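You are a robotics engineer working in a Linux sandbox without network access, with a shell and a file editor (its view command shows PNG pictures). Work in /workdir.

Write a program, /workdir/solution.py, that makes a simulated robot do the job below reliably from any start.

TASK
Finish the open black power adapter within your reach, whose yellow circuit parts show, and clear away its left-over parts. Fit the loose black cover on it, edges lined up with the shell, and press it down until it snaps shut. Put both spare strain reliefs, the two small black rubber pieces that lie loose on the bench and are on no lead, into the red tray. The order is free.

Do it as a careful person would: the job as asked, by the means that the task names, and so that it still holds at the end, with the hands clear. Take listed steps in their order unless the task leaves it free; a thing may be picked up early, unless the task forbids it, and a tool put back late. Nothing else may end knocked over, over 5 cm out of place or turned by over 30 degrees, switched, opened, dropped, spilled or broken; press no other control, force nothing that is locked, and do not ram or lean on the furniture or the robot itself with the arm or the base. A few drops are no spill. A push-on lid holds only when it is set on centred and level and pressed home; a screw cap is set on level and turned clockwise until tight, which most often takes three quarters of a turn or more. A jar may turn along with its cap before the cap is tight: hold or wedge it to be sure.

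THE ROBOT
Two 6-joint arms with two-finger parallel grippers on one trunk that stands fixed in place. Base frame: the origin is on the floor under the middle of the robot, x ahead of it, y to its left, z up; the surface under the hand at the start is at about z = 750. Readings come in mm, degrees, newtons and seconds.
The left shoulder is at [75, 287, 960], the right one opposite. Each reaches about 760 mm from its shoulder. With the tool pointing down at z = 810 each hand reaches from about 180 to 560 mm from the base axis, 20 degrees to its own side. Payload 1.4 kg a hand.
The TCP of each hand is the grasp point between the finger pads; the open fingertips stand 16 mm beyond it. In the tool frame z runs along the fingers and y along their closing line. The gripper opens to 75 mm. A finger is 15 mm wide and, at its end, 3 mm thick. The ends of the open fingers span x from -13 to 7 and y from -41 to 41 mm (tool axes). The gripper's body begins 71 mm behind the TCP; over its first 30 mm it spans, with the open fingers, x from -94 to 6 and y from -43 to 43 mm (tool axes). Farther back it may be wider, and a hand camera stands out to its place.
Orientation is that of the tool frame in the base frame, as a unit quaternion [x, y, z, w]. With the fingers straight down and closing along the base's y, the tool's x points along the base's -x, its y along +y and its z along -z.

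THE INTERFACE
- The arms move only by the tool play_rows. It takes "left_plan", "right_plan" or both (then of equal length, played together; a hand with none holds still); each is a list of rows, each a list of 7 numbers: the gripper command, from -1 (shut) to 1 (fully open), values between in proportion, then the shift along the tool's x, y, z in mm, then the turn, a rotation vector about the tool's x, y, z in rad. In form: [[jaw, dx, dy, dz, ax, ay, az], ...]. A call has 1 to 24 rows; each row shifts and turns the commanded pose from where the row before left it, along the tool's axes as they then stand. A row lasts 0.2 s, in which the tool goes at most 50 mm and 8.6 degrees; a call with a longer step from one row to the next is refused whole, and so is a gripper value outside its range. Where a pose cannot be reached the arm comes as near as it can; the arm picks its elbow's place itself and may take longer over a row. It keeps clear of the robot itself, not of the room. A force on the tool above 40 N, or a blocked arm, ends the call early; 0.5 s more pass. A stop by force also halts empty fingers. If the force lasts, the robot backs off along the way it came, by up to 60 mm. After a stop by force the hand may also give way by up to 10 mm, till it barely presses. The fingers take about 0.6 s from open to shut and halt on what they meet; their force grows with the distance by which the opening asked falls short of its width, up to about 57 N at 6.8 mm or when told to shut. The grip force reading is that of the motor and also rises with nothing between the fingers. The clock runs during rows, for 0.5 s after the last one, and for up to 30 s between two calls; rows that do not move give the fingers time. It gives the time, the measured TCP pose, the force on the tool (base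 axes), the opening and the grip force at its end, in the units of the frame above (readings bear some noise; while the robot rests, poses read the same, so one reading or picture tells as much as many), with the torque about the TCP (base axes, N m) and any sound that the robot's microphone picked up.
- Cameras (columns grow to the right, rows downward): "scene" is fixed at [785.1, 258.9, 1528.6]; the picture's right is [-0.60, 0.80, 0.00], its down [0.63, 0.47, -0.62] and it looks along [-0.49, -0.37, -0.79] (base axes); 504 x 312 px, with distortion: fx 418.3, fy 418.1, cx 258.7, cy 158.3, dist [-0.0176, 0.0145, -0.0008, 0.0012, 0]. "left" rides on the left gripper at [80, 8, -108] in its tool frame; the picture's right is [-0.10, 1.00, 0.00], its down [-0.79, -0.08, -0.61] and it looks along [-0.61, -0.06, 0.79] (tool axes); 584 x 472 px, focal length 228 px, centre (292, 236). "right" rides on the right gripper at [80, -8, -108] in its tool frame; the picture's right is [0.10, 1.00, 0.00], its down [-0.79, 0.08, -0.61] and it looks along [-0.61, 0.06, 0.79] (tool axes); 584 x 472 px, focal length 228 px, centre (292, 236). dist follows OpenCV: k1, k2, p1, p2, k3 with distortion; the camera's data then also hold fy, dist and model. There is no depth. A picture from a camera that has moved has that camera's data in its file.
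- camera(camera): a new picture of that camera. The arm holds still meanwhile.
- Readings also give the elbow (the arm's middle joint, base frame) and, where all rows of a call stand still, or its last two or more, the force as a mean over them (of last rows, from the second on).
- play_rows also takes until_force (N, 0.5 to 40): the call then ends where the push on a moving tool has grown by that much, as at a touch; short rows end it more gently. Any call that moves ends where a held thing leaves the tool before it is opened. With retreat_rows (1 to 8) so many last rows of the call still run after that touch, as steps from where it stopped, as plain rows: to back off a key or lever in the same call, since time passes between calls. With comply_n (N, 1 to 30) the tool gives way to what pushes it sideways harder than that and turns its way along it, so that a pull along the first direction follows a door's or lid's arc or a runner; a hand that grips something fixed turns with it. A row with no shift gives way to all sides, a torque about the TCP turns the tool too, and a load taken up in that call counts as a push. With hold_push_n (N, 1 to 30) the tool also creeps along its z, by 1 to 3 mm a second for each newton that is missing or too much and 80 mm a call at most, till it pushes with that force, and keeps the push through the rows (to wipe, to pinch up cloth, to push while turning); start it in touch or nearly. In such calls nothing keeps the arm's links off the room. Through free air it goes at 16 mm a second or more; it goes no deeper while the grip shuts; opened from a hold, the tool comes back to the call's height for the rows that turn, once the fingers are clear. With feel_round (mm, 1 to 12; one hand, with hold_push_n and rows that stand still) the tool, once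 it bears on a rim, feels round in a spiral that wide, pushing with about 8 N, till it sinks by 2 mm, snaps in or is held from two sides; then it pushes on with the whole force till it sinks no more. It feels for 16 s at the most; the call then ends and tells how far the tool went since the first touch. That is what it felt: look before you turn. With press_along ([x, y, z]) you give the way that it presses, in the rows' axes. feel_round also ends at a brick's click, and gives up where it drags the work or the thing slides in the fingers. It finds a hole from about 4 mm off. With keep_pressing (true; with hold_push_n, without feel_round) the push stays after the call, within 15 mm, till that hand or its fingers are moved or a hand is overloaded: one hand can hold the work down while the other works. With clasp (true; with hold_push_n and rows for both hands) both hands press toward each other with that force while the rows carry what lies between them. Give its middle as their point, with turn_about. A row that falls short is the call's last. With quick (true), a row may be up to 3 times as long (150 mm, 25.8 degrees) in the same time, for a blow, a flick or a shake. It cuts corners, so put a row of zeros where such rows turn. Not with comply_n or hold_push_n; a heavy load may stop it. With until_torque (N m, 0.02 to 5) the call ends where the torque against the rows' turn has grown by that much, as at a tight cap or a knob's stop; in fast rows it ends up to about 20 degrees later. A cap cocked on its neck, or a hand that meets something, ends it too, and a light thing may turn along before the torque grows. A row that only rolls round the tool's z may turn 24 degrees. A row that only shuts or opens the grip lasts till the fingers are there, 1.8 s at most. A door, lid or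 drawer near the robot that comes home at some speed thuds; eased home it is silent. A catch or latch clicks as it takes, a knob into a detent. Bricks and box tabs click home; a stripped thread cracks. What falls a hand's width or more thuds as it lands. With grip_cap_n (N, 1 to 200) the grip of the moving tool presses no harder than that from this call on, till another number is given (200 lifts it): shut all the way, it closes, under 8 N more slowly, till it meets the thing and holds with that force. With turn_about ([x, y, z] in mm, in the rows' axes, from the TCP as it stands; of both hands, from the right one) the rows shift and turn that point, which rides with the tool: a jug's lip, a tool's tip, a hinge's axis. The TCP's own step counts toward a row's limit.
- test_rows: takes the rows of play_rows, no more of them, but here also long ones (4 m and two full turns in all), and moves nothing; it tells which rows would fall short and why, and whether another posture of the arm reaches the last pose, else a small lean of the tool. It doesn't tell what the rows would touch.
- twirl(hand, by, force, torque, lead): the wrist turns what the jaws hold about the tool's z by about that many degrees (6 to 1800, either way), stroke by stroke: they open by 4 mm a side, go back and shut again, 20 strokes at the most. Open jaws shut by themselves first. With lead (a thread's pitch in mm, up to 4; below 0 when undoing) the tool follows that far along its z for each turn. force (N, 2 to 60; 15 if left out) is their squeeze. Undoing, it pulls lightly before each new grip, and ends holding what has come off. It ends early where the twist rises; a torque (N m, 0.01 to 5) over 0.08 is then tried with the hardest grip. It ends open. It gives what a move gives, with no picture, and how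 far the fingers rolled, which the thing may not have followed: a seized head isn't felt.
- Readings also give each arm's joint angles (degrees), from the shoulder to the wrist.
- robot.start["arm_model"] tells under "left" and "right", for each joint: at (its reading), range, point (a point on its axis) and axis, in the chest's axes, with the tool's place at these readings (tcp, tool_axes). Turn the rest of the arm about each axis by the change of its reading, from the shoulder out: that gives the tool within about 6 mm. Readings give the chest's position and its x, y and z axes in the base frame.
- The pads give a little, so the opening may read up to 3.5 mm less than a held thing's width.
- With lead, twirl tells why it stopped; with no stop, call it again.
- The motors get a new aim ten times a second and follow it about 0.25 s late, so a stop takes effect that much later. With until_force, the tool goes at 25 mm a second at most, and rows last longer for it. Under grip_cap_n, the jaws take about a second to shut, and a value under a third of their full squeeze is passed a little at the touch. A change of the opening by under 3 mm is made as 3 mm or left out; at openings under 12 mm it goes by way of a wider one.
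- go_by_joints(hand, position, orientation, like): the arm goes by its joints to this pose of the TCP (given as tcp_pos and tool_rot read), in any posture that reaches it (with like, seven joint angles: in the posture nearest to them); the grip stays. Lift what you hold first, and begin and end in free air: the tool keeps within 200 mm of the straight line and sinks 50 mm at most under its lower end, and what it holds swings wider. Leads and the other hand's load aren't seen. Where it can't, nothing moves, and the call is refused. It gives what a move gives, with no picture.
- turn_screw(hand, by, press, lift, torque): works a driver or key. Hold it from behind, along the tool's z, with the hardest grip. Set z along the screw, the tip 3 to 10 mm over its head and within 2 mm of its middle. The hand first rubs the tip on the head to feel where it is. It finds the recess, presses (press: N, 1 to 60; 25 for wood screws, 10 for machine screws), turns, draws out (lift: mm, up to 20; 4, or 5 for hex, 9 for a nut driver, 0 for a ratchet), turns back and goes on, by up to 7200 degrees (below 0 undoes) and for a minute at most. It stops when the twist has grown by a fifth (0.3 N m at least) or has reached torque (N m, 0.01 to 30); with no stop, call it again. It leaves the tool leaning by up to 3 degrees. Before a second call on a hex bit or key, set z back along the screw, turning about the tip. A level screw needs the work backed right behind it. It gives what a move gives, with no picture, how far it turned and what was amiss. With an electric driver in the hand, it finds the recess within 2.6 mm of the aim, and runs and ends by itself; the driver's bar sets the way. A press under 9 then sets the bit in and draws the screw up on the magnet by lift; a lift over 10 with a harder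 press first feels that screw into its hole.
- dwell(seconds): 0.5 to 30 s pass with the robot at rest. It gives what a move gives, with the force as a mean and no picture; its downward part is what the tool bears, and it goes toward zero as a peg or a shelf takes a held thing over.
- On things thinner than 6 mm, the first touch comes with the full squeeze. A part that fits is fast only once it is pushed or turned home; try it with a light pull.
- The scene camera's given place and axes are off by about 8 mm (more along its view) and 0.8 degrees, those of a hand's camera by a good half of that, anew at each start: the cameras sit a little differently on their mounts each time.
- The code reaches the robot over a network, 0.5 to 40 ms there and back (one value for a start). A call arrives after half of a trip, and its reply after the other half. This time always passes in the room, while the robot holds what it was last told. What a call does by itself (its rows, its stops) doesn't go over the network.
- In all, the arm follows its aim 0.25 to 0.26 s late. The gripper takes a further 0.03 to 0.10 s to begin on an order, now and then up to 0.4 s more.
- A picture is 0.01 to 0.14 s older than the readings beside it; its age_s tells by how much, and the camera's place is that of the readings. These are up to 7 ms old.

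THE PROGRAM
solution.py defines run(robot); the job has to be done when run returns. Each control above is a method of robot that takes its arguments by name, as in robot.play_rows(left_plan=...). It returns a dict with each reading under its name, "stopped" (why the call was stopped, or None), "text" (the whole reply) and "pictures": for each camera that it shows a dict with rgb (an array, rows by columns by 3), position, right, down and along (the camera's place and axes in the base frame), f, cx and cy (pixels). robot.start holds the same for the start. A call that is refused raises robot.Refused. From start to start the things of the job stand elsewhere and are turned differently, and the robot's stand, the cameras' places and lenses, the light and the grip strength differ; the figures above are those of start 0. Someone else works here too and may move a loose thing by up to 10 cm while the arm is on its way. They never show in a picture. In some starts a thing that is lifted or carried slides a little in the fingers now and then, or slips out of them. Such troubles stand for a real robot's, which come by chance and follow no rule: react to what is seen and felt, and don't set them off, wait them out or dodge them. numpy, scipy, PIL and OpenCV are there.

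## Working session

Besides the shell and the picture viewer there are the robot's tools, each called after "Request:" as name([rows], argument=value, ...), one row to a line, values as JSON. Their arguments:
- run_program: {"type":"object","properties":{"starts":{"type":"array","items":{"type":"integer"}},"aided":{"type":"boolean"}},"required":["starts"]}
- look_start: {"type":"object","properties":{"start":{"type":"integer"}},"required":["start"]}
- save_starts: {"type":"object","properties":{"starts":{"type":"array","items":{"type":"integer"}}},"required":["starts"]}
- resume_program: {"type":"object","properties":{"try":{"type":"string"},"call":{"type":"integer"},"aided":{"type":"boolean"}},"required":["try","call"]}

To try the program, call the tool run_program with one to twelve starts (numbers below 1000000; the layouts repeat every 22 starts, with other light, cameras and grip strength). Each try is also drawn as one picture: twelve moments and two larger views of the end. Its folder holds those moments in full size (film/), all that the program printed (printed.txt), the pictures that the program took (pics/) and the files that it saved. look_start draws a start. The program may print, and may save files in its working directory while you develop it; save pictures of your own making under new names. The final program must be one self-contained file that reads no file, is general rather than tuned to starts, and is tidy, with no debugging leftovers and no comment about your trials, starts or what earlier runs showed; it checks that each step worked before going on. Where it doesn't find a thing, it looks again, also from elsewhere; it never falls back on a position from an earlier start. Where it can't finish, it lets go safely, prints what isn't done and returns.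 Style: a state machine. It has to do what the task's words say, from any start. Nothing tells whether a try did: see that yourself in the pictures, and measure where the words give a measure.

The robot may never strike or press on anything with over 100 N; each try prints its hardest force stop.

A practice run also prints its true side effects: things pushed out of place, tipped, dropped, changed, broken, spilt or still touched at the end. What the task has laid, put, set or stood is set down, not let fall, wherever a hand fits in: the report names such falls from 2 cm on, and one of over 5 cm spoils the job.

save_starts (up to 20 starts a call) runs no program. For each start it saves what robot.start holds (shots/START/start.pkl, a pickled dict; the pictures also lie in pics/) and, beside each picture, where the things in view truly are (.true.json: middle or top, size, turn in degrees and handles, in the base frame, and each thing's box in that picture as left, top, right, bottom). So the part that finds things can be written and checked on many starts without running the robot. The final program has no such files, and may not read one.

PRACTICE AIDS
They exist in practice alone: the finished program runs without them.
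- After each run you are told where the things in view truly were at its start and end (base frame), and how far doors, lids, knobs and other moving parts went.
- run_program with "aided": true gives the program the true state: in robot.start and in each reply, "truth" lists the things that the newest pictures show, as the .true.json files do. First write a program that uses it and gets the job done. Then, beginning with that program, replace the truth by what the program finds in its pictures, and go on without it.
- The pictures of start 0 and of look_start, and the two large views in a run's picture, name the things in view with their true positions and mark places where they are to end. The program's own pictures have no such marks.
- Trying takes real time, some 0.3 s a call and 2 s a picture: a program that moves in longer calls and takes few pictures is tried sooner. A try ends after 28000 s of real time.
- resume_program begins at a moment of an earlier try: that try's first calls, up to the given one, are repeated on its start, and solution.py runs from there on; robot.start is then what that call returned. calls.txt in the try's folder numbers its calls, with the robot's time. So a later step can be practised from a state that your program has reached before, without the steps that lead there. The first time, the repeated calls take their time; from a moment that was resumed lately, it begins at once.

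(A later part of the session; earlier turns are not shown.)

```bash
cd /workdir; cat src/d_things.py; diff -r src src_103
```

```text
# -------------------------------------------------------------- the things

def yellow(rgb):
    r, g, b = np.moveaxis(rgb, -1, 0)
    return (g > 0.85 * r) & (g < 1.2 * r) & (g - b > 0.2 * g) & (g > 110)


def black(rgb):
    r, g, b = np.moveaxis(rgb, -1, 0)
    return (r < 180) & (r - b < 0.2 * r + 8) & (g - (r + b) / 2 < 0.06 * g + 6)


def long_axis(blob):
    """The middle of a blob's least rectangle, the yaw of its long side, and its sides."""
    middle, sides, angle = cv2.minAreaRect(blob.astype(np.float32))
    return np.array(middle), wrapped(angle + 90 * (sides[1] > sides[0]), 180), sorted(sides, reverse=True)


def within_reach(spot, bench):
    return norm(apply(bench, [*spot[:2], 0])[:2]) < 780


def shell_clutter(view, shell):
    """Pixels at which the circuit parts, the lead and the boards' white face break the shell's outline."""
    face = box([BOARDS_NEAR], shell[1, 3] + np.array([-80, 80]), (BENCH_Z, BOARD_Z))
    return view.silhouette(apply(shell, PARTS), 1) | view.silhouette(apply(shell, LEAD), 1) | view.silhouette(face, 3)


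def rim_offset(view, shell):
    """How far along the shell its near rim, a light line over the even end wall, shows from its place; or None."""
    offsets = np.arange(-12, 8.8, 0.1)
    pixels = view.project(apply(shell, box(NEAR_RIM + offsets, range(-9, 20), [SHELL_HEIGHT])))
    if not view.shows(pixels).all() or not -200 < apply(inv(shell), view.pose[:3, 3])[0] < -80:
        return None
    r, _, b = sample(view.rgb, pixels).T
    grey = np.maximum(b - 2 * np.maximum(r - 1.15 * b, 0), 0)      # low on the circuit board and on the bench
    profile = np.float32([np.percentile(grey.reshape(len(offsets), -1), 25, axis=1)])
    found = []
    for blur in (1, 1.7):
        model = np.interp(np.arange(-5, 1.8 * blur, 0.1) / blur, (-1.3, -0.2, 0.2, 1.4), (0, 1, 1, -0.4))
        match = cv2.matchTemplate(profile, np.float32([model]), cv2.TM_CCOEFF_NORMED)[0]
        found.append((match.max(), offsets[match.argmax()] + 5))
    match, offset = max(found)
    return offset if match > 0.8 else None


def fit_shell(view, shell, spread, coarse=None, hidden=0):
    """Fit the open shell; spread and coarse are given as x, y, yaw."""
    def fit(pose, steps, first=None):
        steps, first = (None if given is None else np.insert(given, 2, [0, 0, 0]) for given in (steps, first))
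        return fit_shape(view, SHELL, pose, steps, first, hidden | shell_clutter(view, pose))

    shell, support = fit(shell, spread, coarse)
    offset = rim_offset(view, shell)
    return (shell, support) if offset is None else fit(shell @ flat(offset, 0, 0, 0), [0, *spread[1:]])


def ranged(view, shell, hidden):
    """The shell, shifted along the line of sight to its near rim toward where its end would show as wide as it does."""
    points, normals = outline(view, SHELL, shell, 0.7)
    pixels = view.project(apply(shell, points))
    edges, rise = steepest_rise(view.lightness, pixels, normals, 2.5)
    usable = view.shows(pixels, hidden | shell_clutter(view, shell)) & (rise > 18) & (abs(normals[:, 0]) > 0.75)
    flanks = [usable & (points[:, 0] < -30) & (side * points[:, 1] > 0) & (points[:, 2] > 2) for side in (1, -1)]
    if min(map(np.sum, flanks)) < 4:
        return shell
    outward = np.sum((edges - pixels) * normals, axis=1)
    excess = sum(np.median(outward[flank] / abs(normals[flank, 0])) + GLOW for flank in flanks)
    sight = apply(shell, [NEAR_RIM, 0, SHELL_HEIGHT]) - view.pose[:3, 3]
    width = CASE_WIDTH * view.focal / (sight @ view.pose[:3, 2])
    return frame(shell[:3, :3], shell[:3, 3] - 0.7 * excess / width * sight)


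def lies_open(view, shell):
    """Whether the yellow transformer shows in the shell."""
    top = box(TRANSFORMER[0] + np.arange(-9, 10), TRANSFORMER[1] + np.arange(-9, 10), [30])
    pixels = view.project(apply(shell, top))
    return np.mean(yellow(sample(view.rgb, pixels)) & view.shows(pixels)) > 0.15


def find_shell(view, bench):
    """The open adapter's pose, found by its yellow transformer, or None."""
    tops, rims = TopView(view, BOARD_Z + 30), TopView(view, BOARD_Z + 12)
    case = cv2.GaussianBlur(np.float32(woodiness(rims.rgb) < 0.5) * (rims.rgb[..., 0] < 120), (0, 0), 2)
    band = rounded_box(CASE_LENGTH, CASE_WIDTH, 6, [(0, 3)])[:, :2]
    band = np.vstack([band * share + np.roll(band, 1, axis=0) * (1 - share) for share in np.linspace(0, 1, 9)])
    found = []
    for blob in tops.blobs(opened(closed(yellow(tops.rgb), 3), 11)):
        if not 450 < len(blob) < 2200 or not within_reach(blob.mean(axis=0), bench):
            continue
        poses = [flat(*blob.mean(axis=0), BOARD_Z, yaw) @ flat(-TRANSFORMER[0], -TRANSFORMER[1], 0, 0)
                 for yaw in range(-88, 90, 4)]

        def fit(pose):
            inside, outside = ((band * scale @ pose[:2, :2].T + pose[:2, 3] - rims.origin)[:, ::-1]
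                               for scale in (1, [1.25, 1.45]))
            return np.mean(sample(case, inside) - sample(case, outside))

        found.append(fit_shell(view, max(poses, key=fit), [5, 5, 3], [4, 4, 3]))
    return max(found, key=lambda fit: fit[1]) if found else (None, 0.0)


def wire_contrast(view, shell):
    """How clearly the dark output wire crosses the pale circuit board on its way to the shell's side."""
    lines = box(np.arange(-42, -28, 0.5), range(-21, -16), [19]).reshape(-1, 5, 3)
    light = brightness(sample(view.rgb, view.project(apply(shell, lines))))
    return np.median(cv2.morphologyEx(light, cv2.MORPH_BLACKHAT, np.ones((9, 1), np.uint8))[4:-4].max(axis=0))


def find_cases(view, bench, shape, shell=None):
    """Smooth black boxes of the adapter's size that lie flat on the bench: poses and supports, the best first."""
    top = TopView(view, BOARD_Z + shape[:, 2].max() - 4)
    mask = black(top.rgb)
    if shell is not None:
        mask &= sample(view.silhouette(apply(shell, OPEN_ADAPTER)), top.pixels) == 0
    found = []
    for blob in top.blobs(opened(closed(mask, 3), 37)):
        middle, yaw, _ = long_axis(blob)
        if 2500 < len(blob) < 14000 and within_reach(middle, bench):
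            ground = ground_under(flat(*middle, 0, yaw))
            found.append(fit_shape(view, shape, flat(*middle, ground, yaw), [5, 5, 1, 1, 1, 3], [7, 7, 0, 0, 0, 5]))
    return sorted(found, key=lambda fit: -fit[1])


def fit_covered_shell(view, shell):
    """Fit the shell by the end that shows under the cover."""
    cover = box((-50, 60), (-36, 36), (15, 42))
    hidden = view.silhouette(apply(shell, cover)) | view.silhouette(apply(shell, LEAD), 1)
    return fit_shape(view, SHELL, shell, [3, 4, 0, 0, 0, 1], [5, 4, 0, 0, 0, 0], hidden)


def fit_cover_on(view, shell):
    """The pose of the cover on the shell, and its support."""
    seam = view.silhouette(apply(shell, box((-58, -46), (-25, 25), (10, 24))))
    foot = view.silhouette(apply(shell, box((-85, -48), (-38, 38), (0, 4))))      # its edge would pass for the cover's
    image = np.where(foot, np.float32(40), view.lightness)
    fits = []
    for aside, height, coarse in ((0, 19, [7, 4, 0.5, 0, 0, 1]), (0, 20, [2, 3, 1.5, 1, 2, 1]),
                                  (0, 24, [3, 4, 3, 5, 3, 2]),
                                  (7, 20, [4, 3, 2, 4, 4, 2]), (-7, 20, [4, 3, 2, 4, 4, 2])):
        guess = shell @ frame(turn([-2 * aside, 0, 0]), [0, aside, height])
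        fits.append(fit_shape(view, COVER, guess, [3, 3, 3, 3, 3, 2], coarse, seam, image))
    return max(fits, key=lambda fit: fit[1])


def find_leaning_cover(view, shell):
    """The pose of a cover with one long side on the bench and the other on the shell, and its support."""
    fits = [(None, 0.0)]
    for side, roll, y in box((1, -1), (20, 35), (20, 32, 44)):
        guess = shell @ frame(turn([-side * roll, 0, 0]), [0, side * y, roll / 2])
        cover, support = fit_shape(view, COVER, guess, [5, 5, 2, 4, 2, 4], [6, 5, 1.5, 4, 1, 6])
        grounded = abs(apply(cover, COVER)[:, 2].min() - shell[2, 3]) < 4
        if grounded and abs(angles_of(cover)[2]) > LEANING and any_near([shell], cover, CASE_WIDTH):
            fits.append((cover, support))
    return max(fits, key=lambda fit: fit[1])


def dipped(cover, angle):
    """The cover, turned about its near end so that its far end hangs lower."""
    return cover @ frame(turn([0, angle, 0]), [-CASE_LENGTH / 2, 0, 0]) @ flat(CASE_LENGTH / 2, 0, 0, 0)


def far_end_dip(view, cover):
    """How much lower than supposed a held cover's far end hangs: its top may shine, but is smooth up to that end."""
    back, _, up = apply(inv(cover), view.pose[:3, 3]) - [-CASE_LENGTH / 2, 0, COVER_HEIGHT]
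    angles = np.arange(0.6 * np.degrees(np.arctan2(up, -back)), -3, -0.25)
    edge = box([CASE_LENGTH / 2 - 3.5], range(-18, 19, 2), [COVER_HEIGHT])
    colours = sample(view.rgb, view.project(np.array([apply(dipped(cover, angle), edge) for angle in angles])))
    change = colours[4:] - colours[:-4]
    kink = np.percentile(norm(change[5:] - change[:-5], axis=2), 30, axis=1)
    first = np.argmax(kink > 15)
    return max(angles[7 + first + np.argmax(kink[first:first + 4])], 0) if kink[first] > 15 else 0


def fit_held_cover(view, cover):
    """The pose of a cover that may have slid in the hand, and its support."""
    support = fit_shape(view, COVER, cover, np.full(6, 0.01))[1]
    slid, more = max((fit_shape(view, COVER, cover, [2, 1, 2, 0.5, 3, 0.5], coarse)
                      for coarse in (None, [4, 0.5, 4, 0, 6, 0])), key=lambda fit: fit[1])
    if more > support + 0.25:
        cover = slid
    for _ in range(2):
        dip = far_end_dip(view, cover)
        if dip > 1.3:
            cover, support = fit_shape(view, COVER, dipped(cover, dip), [2, 0.5, 2, 0, 0, 0])
    return cover, max(support, more)


def crowded(cover, shell):
    """Whether the shell stands where a finger has to go to take the cover."""
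    room = apply(inv(shell) @ cover, box((-20, 10, 40), (-48, 0, 48), [0]))
    return np.all(abs(room[:, :2]) < [CASE_LENGTH / 2, CASE_WIDTH / 2], axis=1).any()


def fit_tray(view, tray):
    """Fit the tray; gives its pose, and how well its silhouette matches the red patch."""
    red = redness(view.rgb)
    tray, _ = fit_shape(view, TRAY, tray, [9, 9, 0, 0, 0, 5], [10, 10, 0, 0, 0, 5], image=np.float32(255 - 255 * red))
    inside, around = (view.silhouette(apply(tray, TRAY), margin) > view.hidden for margin in (0, 30))
    return tray, np.sum(inside & (red > 0.5)) / (np.sum(inside | around & (red > 0.5)) + 1)


def find_tray(view, bench):
    """The red tray's pose, or None, and its match."""
    top = TopView(view, TRAY_RIM_Z, xs=(-220, 400))
    blobs = [blob for blob in top.blobs(closed(redness(top.rgb) > 0.5, 15))
             if len(blob) > 12000 and within_reach(blob.mean(axis=0), bench)]
    if not blobs:
        return None, 0.0
    middle, yaw, sides = long_axis(blobs[0])
    fits = []
    # Part of the tray may be out of sight, so each corner of the red patch is tried as one of the tray's.
    for quarter, seen in ((0, sides), (90, sides[::-1])):
        for corner in box((-1, 1), (-1, 1), [0]) * (np.r_[seen, 0] / 2 - TRAY.max(axis=0)):
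            fits.append(fit_tray(view, flat(*middle, BENCH_Z, yaw + quarter) @ flat(*corner, 0)))
    return max(fits, key=lambda fit: fit[1])


diff -r src/c_arm.py src_103/c_arm.py
34d33
<         self.remainder = np.eye(4)        # what the rows, which go in tenths of a mm, have missed that aim by
148c147
<         rows, last = [], self.forward(self.aim)[0] @ self.remainder
---
>         rows, last = [], self.forward(self.aim)[0]
150c149,150
<             start, way = last, between(last, self.forward(joints)[0])
---
>             pose = self.forward(joints)[0]
>             way = between(last, pose)
152,156c152,155
<             for k in range(count):
<                 step = inv(last) @ nudged(start, way * (k + 1) / count)
<                 shift, spin = step[:3, 3].round(1), Rotation.from_matrix(step[:3, :3]).as_rotvec().round(4)
<                 rows.append([self.jaw, *shift.tolist(), *spin.tolist()])
<                 last = last @ frame(turn(np.degrees(spin)), shift)
---
>             for step in [nudged(last, way * (k + 1) / count) for k in range(count)]:
>                 rows.append([self.jaw, *map(float, apply(inv(last), step[:3, 3])),
>                              *map(float, Rotation.from_matrix(last[:3, :3].T @ step[:3, :3]).as_rotvec())])
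>                 last = step
167c166
<             self.aim, self.remainder = path[-1], inv(self.forward(path[-1])[0]) @ last
---
>             self.aim = path[-1]
diff -r src/d_things.py src_103/d_things.py
158,188d157
< def dipped(cover, angle):
<     """The cover, turned about its near end so that its far end hangs lower."""
<     return cover @ frame(turn([0, angle, 0]), [-CASE_LENGTH / 2, 0, 0]) @ flat(CASE_LENGTH / 2, 0, 0, 0)
< 
< 
< def far_end_dip(view, cover):
<     """How much lower than supposed a held cover's far end hangs: its top may shine, but is smooth up to that end."""
<     back, _, up = apply(inv(cover), view.pose[:3, 3]) - [-CASE_LENGTH / 2, 0, COVER_HEIGHT]
<     angles = np.arange(0.6 * np.degrees(np.arctan2(up, -back)), -3, -0.25)
<     edge = box([CASE_LENGTH / 2 - 3.5], range(-18, 19, 2), [COVER_HEIGHT])
<     colours = sample(view.rgb, view.project(np.array([apply(dipped(cover, angle), edge) for angle in angles])))
<     change = colours[4:] - colours[:-4]
<     kink = np.percentile(norm(change[5:] - change[:-5], axis=2), 30, axis=1)
<     first = np.argmax(kink > 15)
<     return max(angles[7 + first + np.argmax(kink[first:first + 4])], 0) if kink[first] > 15 else 0
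< 
< 
< def fit_held_cover(view, cover):
<     """The pose of a cover that may have slid in the hand, and its support."""
<     support = fit_shape(view, COVER, cover, np.full(6, 0.01))[1]
<     slid, more = max((fit_shape(view, COVER, cover, [2, 1, 2, 0.5, 3, 0.5], coarse)
<                       for coarse in (None, [4, 0.5, 4, 0, 6, 0])), key=lambda fit: fit[1])
<     if more > support + 0.25:
<         cover = slid
<     for _ in range(2):
<         dip = far_end_dip(view, cover)
<         if dip > 1.3:
<             cover, support = fit_shape(view, COVER, dipped(cover, dip), [2, 0.5, 2, 0, 0, 0])
<     return cover, max(support, more)
< 
< 
diff -r src/f_job.py src_103/f_job.py
155,157c155,161
<         cover, support = fit_held_cover(view, self.left.pose @ self.held)
<         self.held = inv(self.left.pose) @ cover
<         return support > 0.45
---
>         cover = self.left.pose @ self.held
>         support = fit_shape(view, COVER, cover, np.full(6, 0.01))[1]
>         slid, more = max((fit_shape(view, COVER, cover, [2, 1, 2, 0.5, 3, 0.5], coarse)
>                           for coarse in (None, [4, 0.5, 4, 0, 6, 0])), key=lambda fit: fit[1])
>         if more > support + 0.25:
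>             self.held = inv(self.left.pose) @ slid
>         return max(support, more) > 0.45
```

```bash
cd /workdir; cat dev/build.sh; cat dev/trace.py; cat dev/sm.sh dev/tr.sh; cat dev/t110.py; ls dev | tr '\n' ' '; free -m
```

```text
#!/bin/bash
# build.sh [tail file]
cd /workdir
cat src/[a-h]_*.py > dev/main.py
if [ -n "$1" ]; then cat dev/main.py dev/$1 dev/logtail.py > solution.py; else cp dev/main.py solution.py; fi
python3 -m py_compile solution.py && wc -l solution.py

# ---- development only
import os as _os
def P(p): return np.r_[p[:3,3], Rotation.from_matrix(p[:3,:3]).as_rotvec(degrees=True)]
def F(p): return '(%.1f %.1f %.1f y%.1f)' % (*p[:3,3], yaw_of(p)) if p is not None else None
def _truth(job):
    for n,k,r in job.robot.log[::-1]:
        if r.get('truth'): return r['truth']
    return []
def _wire(job):
    T=_truth(job); a=[u for u in T if u['name']=='closed power adapter']
    for t in T:
        if t['name']=='output wire' and a:
            return np.int32(apply(inv(flat(*a[0]['centre'][:2], 756, a[0]['yaw'] + 90)), t['corners']).round()).tolist()
_last={}
def _wrap(cls,name,show):
    f=getattr(cls,name)
    def g(self,*a,**k):
        r=f(self,*a,**k); t=show(self,r,*a)
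        if t: print(t)
        return r
    g.__name__=name; setattr(cls,name,g)
def _state(name):
    f=getattr(Job,name)
    def g(self):
        print('== %s #%d' % (name,len(self.robot.log)-1))
        _pickle.dump((name,{k:v for k,v in vars(self).items() if k not in('robot','left','right','views','ground','working')}|{'_w':self.working.side},[{k:v for k,v in vars(a).items() if k!='robot'} for a in self.arms]),open('state%d.pkl'%(len(self.robot.log)-1),'wb'))
        return f(self)
    g.__name__=name; setattr(Job,name,g)
for _n in 'find_adapter approach_shell gauge_height tuck_wire slide_cover grip_cover line_up_cover check_seat seat_cover lay_cover_aside square_cover press_cover check_cover check_tray find_relief grip_relief place_relief drag_cover set_relief_aside'.split():
    if hasattr(Job,_n): _state(_n)
_VIEWS=[]
def _keep(self,v):
    v.tool,v.opening,v.side,v.call=self.pose,self.opening,self.side,len(self.robot.log)-1
    d={k:x for k,x in vars(v).items() if k not in('warmth','lightness')}; d['rgb']=np.float16(v.rgb); _VIEWS.append(d); _last['view']=d
    return None if v.placed else '  unplaced #%d'%v.call
_wrap(Arm,'look',_keep)
_wrap(Arm,'calibrate',lambda s,r,v:'  mount %s %s'%(s.calibrated,between(s.nominal_mount,s.mount)[:3]))
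_wrap(Arm,'gauge',lambda s,r:'  gauge %s %.1f'%(r,s.overrating))
_wrap(Arm,'creep',lambda s,r,p,*a:None if r else '  creep failed %s F%.1f'%(between(s.pose,p),s.force[2]))
_wrap(Arm,'feel_down',lambda s,r,*a:'  feel %s tip z %.1f'%(r,apply(s.pose,[6,0,16])[2]))
_wrap(Arm,'set_opening',lambda s,r,w:'  grip %.1f'%s.opening if w==0 and s.opening>1 else None)
def _shell(s,r,v,*a):
    _last['view']['shell']=s.shell; _last['view']['wire']=_wire(s)
    if not r: return '  no shell #%d'%v.call
    if s.left.pose[2,3]<BOARD_Z+70 and not s.left.holding: return '  shell %s tip %s wire %.2f %s'%(F(s.shell),apply(inv(s.shell)@s.left.pose,[6,-37.5,16]),wire_contrast(v,s.shell),(_wire(s) or ['?'])[0::3])
_wrap(Job,'see_shell',_shell)
_wrap(Job,'see_cover',lambda s,r,v:None if r else '  no cover #%d'%v.call)
def _on(s,r,v):
    _last['view']['shell']=s.shell
    if r: _last['view']['held']=inv(s.left.pose)@s.cover
    return '  #%d on shell %s truth %s'%(v.call,P(inv(s.shell)@s.cover) if r else None,true_rel(s))
_wrap(Job,'see_cover_on_shell',_on)
_wrap(Job,'see_leaning_cover',lambda s,r,v:r and '  #%d leaning %s truth %s'%(v.call,P(inv(s.shell)@s.cover),true_rel(s)))
_wrap(Job,'follow_cover',lambda s,r,v:'  #%d follow %s %s truth %s'%(v.call,r,P(inv(s.shell)@s.cover),true_rel(s)))
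def _held(s,r,v):
    _last['view']['shell']=s.shell; _last['view']['held']=s.held
    return '  #%d below %s rel %s shell %s'%(v.call,r,P(inv(s.shell)@s.left.pose@s.held),F(s.shell))
_wrap(Job,'see_shell_below',_held)
def _held2(s,r,v):
    _last['view']['shell']=s.shell; _last['view']['held']=s.held
    return None if r else '  #%d held not seen'%v.call
_wrap(Job,'see_held_cover',_held2)
def true_rel(job):
    T={t['name']:t for t in _truth(job)}; a=T.get('closed power adapter'); k=T.get('adapter cover')
    if not (a and k): return None
    return '%s yaw %d tilt %d | adapter %s %d %d'%(apply(inv(flat(*a['centre'][:2],765.5,a['yaw']+90)),k['centre']),k['yaw']-a['yaw'],k['tilt'],a['centre'][:2],a['yaw'],a['tilt'])
def _after(s,r):
    s.robot.camera(camera='left'); return '  after %s'%true_rel(s)

_wrap(Job,'grip_cover',lambda s,r:'  seeming %s'%P(s.shell))
def _tray(s,r,v):
    if 'view' in _last and getattr(v,'call',0): _last['view']['tray']=s.tray
    return None if r else '  no tray'
_wrap(Job,'see_tray',_tray)
_wrap(Job,'look_at_relief',lambda s,r,*a:'  relief %s %s %s'%(r,F(s.relief),s.working.side))
_wrap(Job,'follow_relief',lambda s,r,v,reach:(_last['view'].update(relief=s.relief,pose=v.pose),None)[1] or ('  #%d bottom %s clear %.1f in hand %s'%(v.call,r,s.working.clearance,apply(inv(flat(*apply(s.working.pose,[6,0,16]),yaw_of(s.working.pose)+180)),s.relief[:3,3])[:2]) if reach==6 else None))
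_pg=plan_grip
def plan_grip(*a):
    g=_pg(*a); print('  plan',g[0] is not None and 'lean %d open %d skew %d'%(tilt_of(g[0]),g[1],wrapped(g[2]-yaw_of(a[2])))); return g
_fr=fit_relief
def fit_relief(view,spot,reach=None):
    r=_fr(view,spot,reach or 5)
    if reach: print('  refit %s c%d s%.2f'%(F(r[0]),r[1],r[2]))
    return r
_ri=reliefs_in
def reliefs_in(view,tray):
    r=_ri(view,tray); print('  tray %s has %s'%(F(tray),np.int32(r).tolist())); return r
_pr=plan_release
def plan_release(a,tray,taken,g):
    p=_pr(a,tray,taken,g); print('  release',p is not None and '%s lean %d bend %d'%(apply(inv(tray)@p,[6,0,16]),tilt_of(p),a.bend(over_rim(p)))); return p
_run0=run
import builtins as _b
_out=open('trace.txt','w')
def print(*a):
    _b.print(*a,file=_out,flush=True)
    if str(a[0]).startswith('Fault'): _b.print(_tb.format_exc(),file=_out,flush=True)
    if str(a[0]).startswith(('Not done','Traceback','calls','Fault')): _b.print(*a)
def run(robot):
    try: _run0(robot)
    finally:
        _pickle.dump(_VIEWS,open('views.pkl','wb')); print('calls',len(robot.log),'pictures',len(_VIEWS))
#!/bin/bash
for r in /workdir/runs/$1_*; do echo $(basename $r | cut -c10-) $(grep "^==\|^Fault" $r/trace.txt | awk '{print $2}' | sed 's/_cover//; s/_relief/R/; s/find_adapter/FA/; s/approach_shell/ap/; s/gauge_height/ga/; s/tuck_wire/tw/; s/check_tray/ct/' | tr '\n' ' ' | sed 's/FA ap ga tw tw grip line_up seat check/[A]/; s/square press check/[P]/; s/findR gripR placeR ct/[R]/g') "| bottoms" $(grep -c bottom $r/trace.txt); done
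#!/bin/bash
# short trace
cut -c1-${W:-150} /workdir/runs/$1/trace.txt | awk '/below True/{l=$0; n++; next} /^  no (shell|cover)/{m++; next} {if(l!=""){print l " (" n ")"; l=""; n=0} if(m){print "  (" m " misses)"; m=0} print}' | grep -v "^  shell (\|^  mount" | head -${2:-70}
from off import *
def data(run,side='left'):
    L=pickle.load(open(f'../runs/{run}/log.pkl','rb'))
    r=R(); r.start=L[0][2]; a=Arm(r,side); c=a.read_pose; aim=a.joints.copy(); out=[]
    for i,(n,k,rep) in enumerate(L[1:],1):
        if n=='go_by_joints' and k['hand']==side:
            c=frame(Rotation.from_quat(k['orientation']).as_matrix(),k['position']); aim=a.inverse(c,aim)[0]; a.note(rep)
        if n!='play_rows' or side+'_plan' not in k: continue
        q0=a.joints.copy(); a.note(rep); a0=aim
        for row in k[side+'_plan']:
            c=c@frame(Rotation.from_rotvec(row[4:]).as_matrix(),row[1:4]); aim=a.inverse(c,aim)[0]
        if rep['stopped']: c=a.read_pose; aim=a.joints.copy()
        out.append(np.r_[i,aim-a0,a.joints-q0,aim-a.joints,a.joints])
    return np.array(out)
if __name__=='__main__':
    for run in sys.argv[1:]:
        D=data(run); print(run)
        for lo in range(0,int(D[-1,0]),100):
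            S=D[(D[:,0]>=lo)&(D[:,0]<lo+100)]
            if len(S)<20: continue
            t='%4d elbow %3d '%(lo,np.median(S[:,21]))
            for j in (1,2,3):
                dq=S[:,7+j]; l=S[:,13+j]; up=l[(dq>0.08)&(dq<2)]; dn=l[(dq<-0.08)&(dq>-2)]
                t+=' | j%d up %5.2f (%2d) dn %5.2f (%2d)'%(j,np.median(up) if len(up) else np.nan,len(up),np.median(dn) if len(dn) else np.nan,len(dn))
            print(t)
A.pkl D.pkl __pycache__ an1.py an2.py an3.py an4.py an5.py an6.py an7.py an8.py build.sh cal1.pkl cal1.py cal2.pkl cal2.py cal3.py cal4.pkl cal4.py clean_103.py cmdtrack.py e1.py e2.py e3.py e4.py e5.py e82.py e83.py e84.py e85.py e86.py e87.py ed.py held.pkl hv.py kin.py lead.py lead2.py lib0.py logtail.py main.py mont.py off.py plot.py q.sh queue.txt rect.py rel.py res.py show.py sm.sh src_old1 src_old2 src_old3 starts.pkl t1.py t10.py t100.py t101.py t102.py t103.py t104.py t105.py t106.py t107.py t108.py t11.py t110.py t111.py t112.py t113.py t114.py t115.py t116.py t117.py t12.py t13.py t14.py t15.py t16.py t17.py t18.py t19.py t2.py t20.py t21.py t22.py t23.py t24.py t25.py t26.py t27.py t28.py t29.py t3.py t30.py t31.py t32.py t33.py t34.py t35.py t36.py t37.py t38.py t39.py t4.py t40.py t41.py t42.py t43.py t44.py t45.py t46.py t47.py t48.py t49.py t5.py t50.py t51.py t52.py t53.py t54.py t55.py t56.py t57.py t58.py t59.py t6.py t60.py t61.py t62.py t63.py t64.py t65.py t66.py t67.py t68.py t69.py t7.py t70.py t71.py t72.py t73.py t74.py t75.py t76.py t77.py t8.py t80.py t81.py t82.py t83.py t84.py t85.py t86.py t87.py t88.py t89.py t9.py t90.py t91.py t92.py t93.py t94.py t95.py t96.py t97.py t98.py t99.py tail.py tr.sh trace.py v13.pkl v14.pkl vis.py x1.py x10.py x11.py x12.py x13.py x14.py x15.py x16.py x17.py x18.py x19.py x2.py x20.py x21.py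 x22.py x23.py x24.py x25.py x3.py x4.py x5.py x6.py x7.py x8.py x9.py xf.py xh.py xlib.py xp.py xq.py xs.py                total        used        free      shared  buff/cache   available
Mem:            3984         375        3106          13         746        3609
Swap:              0           0           0
```

```bash
cd /workdir/dev; cat ed.py; cat t117.py; cat hv.py; sed -n 1,180p ../src/a_base.py
```

```text
class Ed:
    def __init__(s,p): s.p='/workdir/'+p; s.s=open(s.p).read()
    def rep(s,a,b):
        assert a in s.s,a
        s.s=s.s.replace(a,b); return s
    def cut(s,a,b,new):
        i=s.s.index(a); j=s.s.index(b,i) if b else len(s.s); s.s=s.s[:i]+new+s.s[j:]; return s
    def __enter__(s): return s
    def __exit__(s,t,*a):
        if t is None: open(s.p,'w').write(s.s)
from hv import *
ims=[];lab=[]
for v in held_views():
    hid=v.silhouette(apply(v.tool@v.held,COVER),2)
    shell,s=fit_shell(v,v.shell,[.3,4,0],[0,4,0],hid); ro=rim_offset(v,shell)
    if s<0.75 or ro is None:
        print(v.run,v.call,'%.2f'%s,ro,P(v.shell),between(v.shell,shell)[:3],apply(inv(v.shell),v.pose[:3,3]))
        if v.run=='104_start339' and v.call in (515,532,600,696,707,1146):
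            im,sl=zoom(v,np.r_[apply(v.shell,box([-62,-20],(-38,38),(0,17)))],4,1.8,6); draw(im,v,SHELL,shell,(0,255,0),sc=4,hidden=hid|shell_clutter(v,shell))
            for q in v.project(apply(shell,box([NEAR_RIM],range(-9,20,3),[SHELL_HEIGHT]))): cv2.circle(im,tuple(np.round((q+.5)*4-.5).astype(int)),1,(0,0,255),-1)
            ims.append(im[sl]); lab.append(str(v.call))
mont(ims,'../view/m.png',3,0.9,lab)
from off import *
def held_views():
    for d in pickle.load(open('held.pkl','rb')):
        v=View.__new__(View); vars(v).update(d); v.rgb=np.float32(d['rgb'])/0.8; v.hidden=np.unpackbits(d['hidden']).reshape(v.rgb.shape[:2]); v.regain(1); yield v
def far_profile(view,cover):
    offsets=np.arange(-26,20,0.5)
    pixels,normals=line_normals(view,apply(cover,box([48.5],range(-18,19,2),[COVER_HEIGHT])),cover[:3,1],cover[:3,0])
    colours=sample(view.rgb,pixels[:,None]+offsets[:,None]*normals[:,None])
    change=np.percentile(norm(colours[:,4:]-colours[:,:-4],axis=2),30,axis=0)
    return offsets[2:-2],change
def far_edge(view,cover):
    offsets=np.arange(-30,16,0.5)
    pixels,normals=line_normals(view,apply(cover,box([48.5],range(-18,19,2),[COVER_HEIGHT])),cover[:3,1],cover[:3,0])
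    colours=sample(view.rgb,pixels[:,None]+offsets[:,None]*normals[:,None])
    change=colours[:,4:]-colours[:,:-4]
    kink=np.percentile(norm(change[:,5:]-change[:,:-5],axis=2),30,axis=0)
    k=np.argmax(kink>TH); k+=np.argmax(kink[k:k+4])
    return offsets[7+k],kink[k],kink[:max(k-7,1)].max()
TH=14
"""Close the open power adapter and put both spare strain reliefs into the red tray.

All geometry is reckoned in the bench frame: x runs across the bench, away from
the robot, from the middle of the groove; y runs along the bench, from straight
ahead of the robot; z is the height over the floor. Lengths are in mm and angles in degrees.

The arms' readings are some way off the truth, so every picture is first placed
by the bench's long edges, and the fingertips in it tell where the hand is.
"""
from collections import Counter
from contextlib import suppress

import cv2
import numpy as np
from numpy.linalg import inv, norm
from scipy.spatial.transform import Rotation


# ---------------------------------------------------------------- geometry

def frame(rotation, position):
    pose = np.eye(4)
    pose[:3, :3] = rotation
    pose[:3, 3] = position
    return pose


def turn(rotvec):
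    return Rotation.from_rotvec(rotvec, degrees=True).as_matrix()


def flat(x, y, z, yaw):
    """A level pose."""
    return frame(turn([0, 0, yaw]), [x, y, z])


def apply(pose, points):
    return np.asarray(points, float) @ pose[:3, :3].T + pose[:3, 3]


def nudged(pose, step):
    """The pose shifted by step[:3] and turned about its origin by step[3:]."""
    return frame(turn(step[3:]) @ pose[:3, :3], pose[:3, 3] + step[:3])


def raised(pose, height):
    return frame(pose[:3, :3], pose[:3, 3] + [0, 0, height])


def backed(pose, distance):
    """A tool pose drawn back along the fingers."""
    return frame(pose[:3, :3], pose[:3, 3] - distance * pose[:3, 2])


def between(a, b):
    """The step that nudges pose a into pose b."""
    rotation = Rotation.from_matrix(b[:3, :3] @ a[:3, :3].T)
    return np.r_[b[:3, 3] - a[:3, 3], rotation.as_rotvec(degrees=True)]


def any_near(poses, pose, reach):
    return any(norm(other[:2, 3] - pose[:2, 3]) < reach for other in poses)


def yaw_of(pose):
    return np.degrees(np.arctan2(pose[1, 0], pose[0, 0]))


def angles_of(pose):
    """Yaw, pitch and roll."""
    return Rotation.from_matrix(pose[:3, :3]).as_euler("ZYX", degrees=True)


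def tilt_of(pose):
    return np.degrees(np.arccos(min(abs(pose[2, 2]), 1.0)))


def wrapped(angle, period=360):
    return (angle + period / 2) % period - period / 2


def pointing(yaw, lean=0.0, roll=0.0):
    """Tool axes: fingers down, the camera looking toward yaw, the tips leant that way."""
    return turn([0, 0, yaw]) @ turn([roll, 0, 0]) @ turn([0, -lean, 0]) @ np.diag([-1.0, 1, -1])


def rounded_box(length, width, radius, rings):
    """Points of a box with round corners; rings are (height, inset) pairs."""
    points = []
    for height, inset in rings:
        for quarter, (sx, sy) in enumerate(((1, 1), (-1, 1), (-1, -1), (1, -1))):
            angle = np.linspace(0, np.pi / 2, 7) + quarter * np.pi / 2
            points.append(np.c_[sx * (length / 2 - radius) + (radius - inset) * np.cos(angle),
                                sy * (width / 2 - radius) + (radius - inset) * np.sin(angle),
                                np.full(7, height)])
    return np.vstack(points)


def box(xs, ys, zs):
    return np.array([(x, y, z) for x in xs for y in ys for z in zs], float)


# ------------------------------------------------------------ known shapes

BENCH_Z, BOARD_Z, GROOVE_Z = 750.0, 756.0, 749.0
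BENCH_EDGE, TRIM_EDGE, BOARDS_NEAR, GROOVE_HALF, BOARDS_FAR = -200.0, -170.5, -66.0, 13.2, 74.2
# The long edges of the wood: x, z and the side on which the wood lies.
BENCH_LINES = np.array([(TRIM_EDGE, BENCH_Z - 0.6, 1), (BOARDS_NEAR, BOARD_Z - 0.6, 1),
                        (-GROOVE_HALF, BOARD_Z, -1), (GROOVE_HALF, BOARD_Z, 1),
                        (BOARDS_FAR, BOARD_Z, -1)])

BOARD_COLOUR = np.array([190.0, 143, 82])

CASE_LENGTH, CASE_WIDTH = 104.0, 58.0
COVER_HEIGHT, SHELL_HEIGHT, PARTS_HEIGHT = 19.0, 17.0, 33.0
LEANING = 12.0          # a cover that is rolled by more than this has slid off the shell to one side
SHUT_HEIGHT = 18.3      # of the cover's edge over the shell's foot
COVER = rounded_box(CASE_LENGTH, CASE_WIDTH, 6.0, [(0, 0), (15.3, 0), (17.2, 0.5), (18.6, 1.9), (19.1, 3.8)])
SHELL = rounded_box(CASE_LENGTH, CASE_WIDTH, 6.2, [(0, 2.4), (0.3, 1.2), (1.2, 0.3), (2.4, 0), (SHELL_HEIGHT, 0)])
CLOSED_ADAPTER = np.vstack([SHELL, COVER + [0, 0, SHUT_HEIGHT + 1]])
OPEN_ADAPTER = rounded_box(CASE_LENGTH, CASE_WIDTH, 6, [(0, 0), (PARTS_HEIGHT, 0)])

TRANSFORMER, LEAD_EXIT, NEAR_RIM = (-8.0, 2.0), -17.0, -51.05      # in the shell, whose x points away from the lead
PARTS = box((-46, 48), (-25, 25), (SHELL_HEIGHT, PARTS_HEIGHT))
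LEAD = box((-74, -48), (LEAD_EXIT - 6.5, LEAD_EXIT + 4.5), (12, 22))

TRAY_RIM_Z, TRAY_FLOOR_Z = 800.0, 752.5
TRAY = rounded_box(208, 158, 14, [(0, 16), (47, 8), (47, 0), (50, 0)])
TRAY_FLOOR = np.array([88.0, 63])      # half its length and width

# A strain relief about its middle, lying on its side; x points to its thin end.
RELIEF = np.array([(x, radius * np.cos(angle), radius * np.sin(angle) - 0.1 * x)
                   for x, radius in ((-10.3, 5.0), (-5.5, 5.0), (10.3, 2.3))
                   for angle in np.radians(range(0, 360, 20))])
RELIEF_HEIGHT = 4.0

FULL_OPENING, TIP_Z = 75.0, 16.0


def tip_at(place, lean, aside=0.0):
    """The tool pose whose fingers lean along a place's x, their lowest corners level with it and to either side."""
    return place @ frame(pointing(0, lean), [0, aside, 0]) @ flat(-6, 0, -TIP_Z, 0)


def fingertip(opening, side):
    """The last 14 mm of a finger, in the tool frame."""
    return np.vstack([box((6, -4.6 - 0.8 * back), side * (opening / 2 + np.array([0, 2.6 + 0.18 * back])),
                          [TIP_Z - back]) for back in (0, 14)])


def hand_parts(opening):
    """Convex parts that together enclose the hand, in the tool frame."""
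    parts = [box((8, -94), (-opening / 2 - 30, opening / 2 + 30), (-66, -140)),
             box((8, -94), (-50, 50), (-68, -140))]
    for side in (1, -1):
        root = box((6, -75), side * (opening / 2 + np.array([0, 28])), [-66])
        parts.append(np.vstack([fingertip(opening, side), root]))
    return parts


def hand_points(opening):
    """Points on the fingers, on their way shut, on the hand's body and on its camera, in the tool frame."""
    points = [box((8, -45, -94), (-45, 0, 45), [-68]), box((60, 80, 105), (-25, 0, 25), [-92])]
    for back in (0, 3, 6, 12, 20, 30, 45, 62):
        halves = np.linspace(2, opening / 2 + 2.6 + 0.25 * back, 5)
        points.append(box(np.linspace(6, -4.6 - 0.8 * back, 5), np.r_[halves, -halves], [TIP_Z - back]))
    return np.vstack(points)


def surface_height(x):
    x = np.asarray(x, float)
    height = np.where((x > BOARDS_NEAR) & (x < BOARDS_FAR), BOARD_Z, BENCH_Z)
    return np.where(abs(x) < GROOVE_HALF, GROOVE_Z, height)


def ground_under(case):
    """The height at which a case lies on the bench."""
    return surface_height(case[0, 3] + np.linspace(-30, 30, 7)).max()
```

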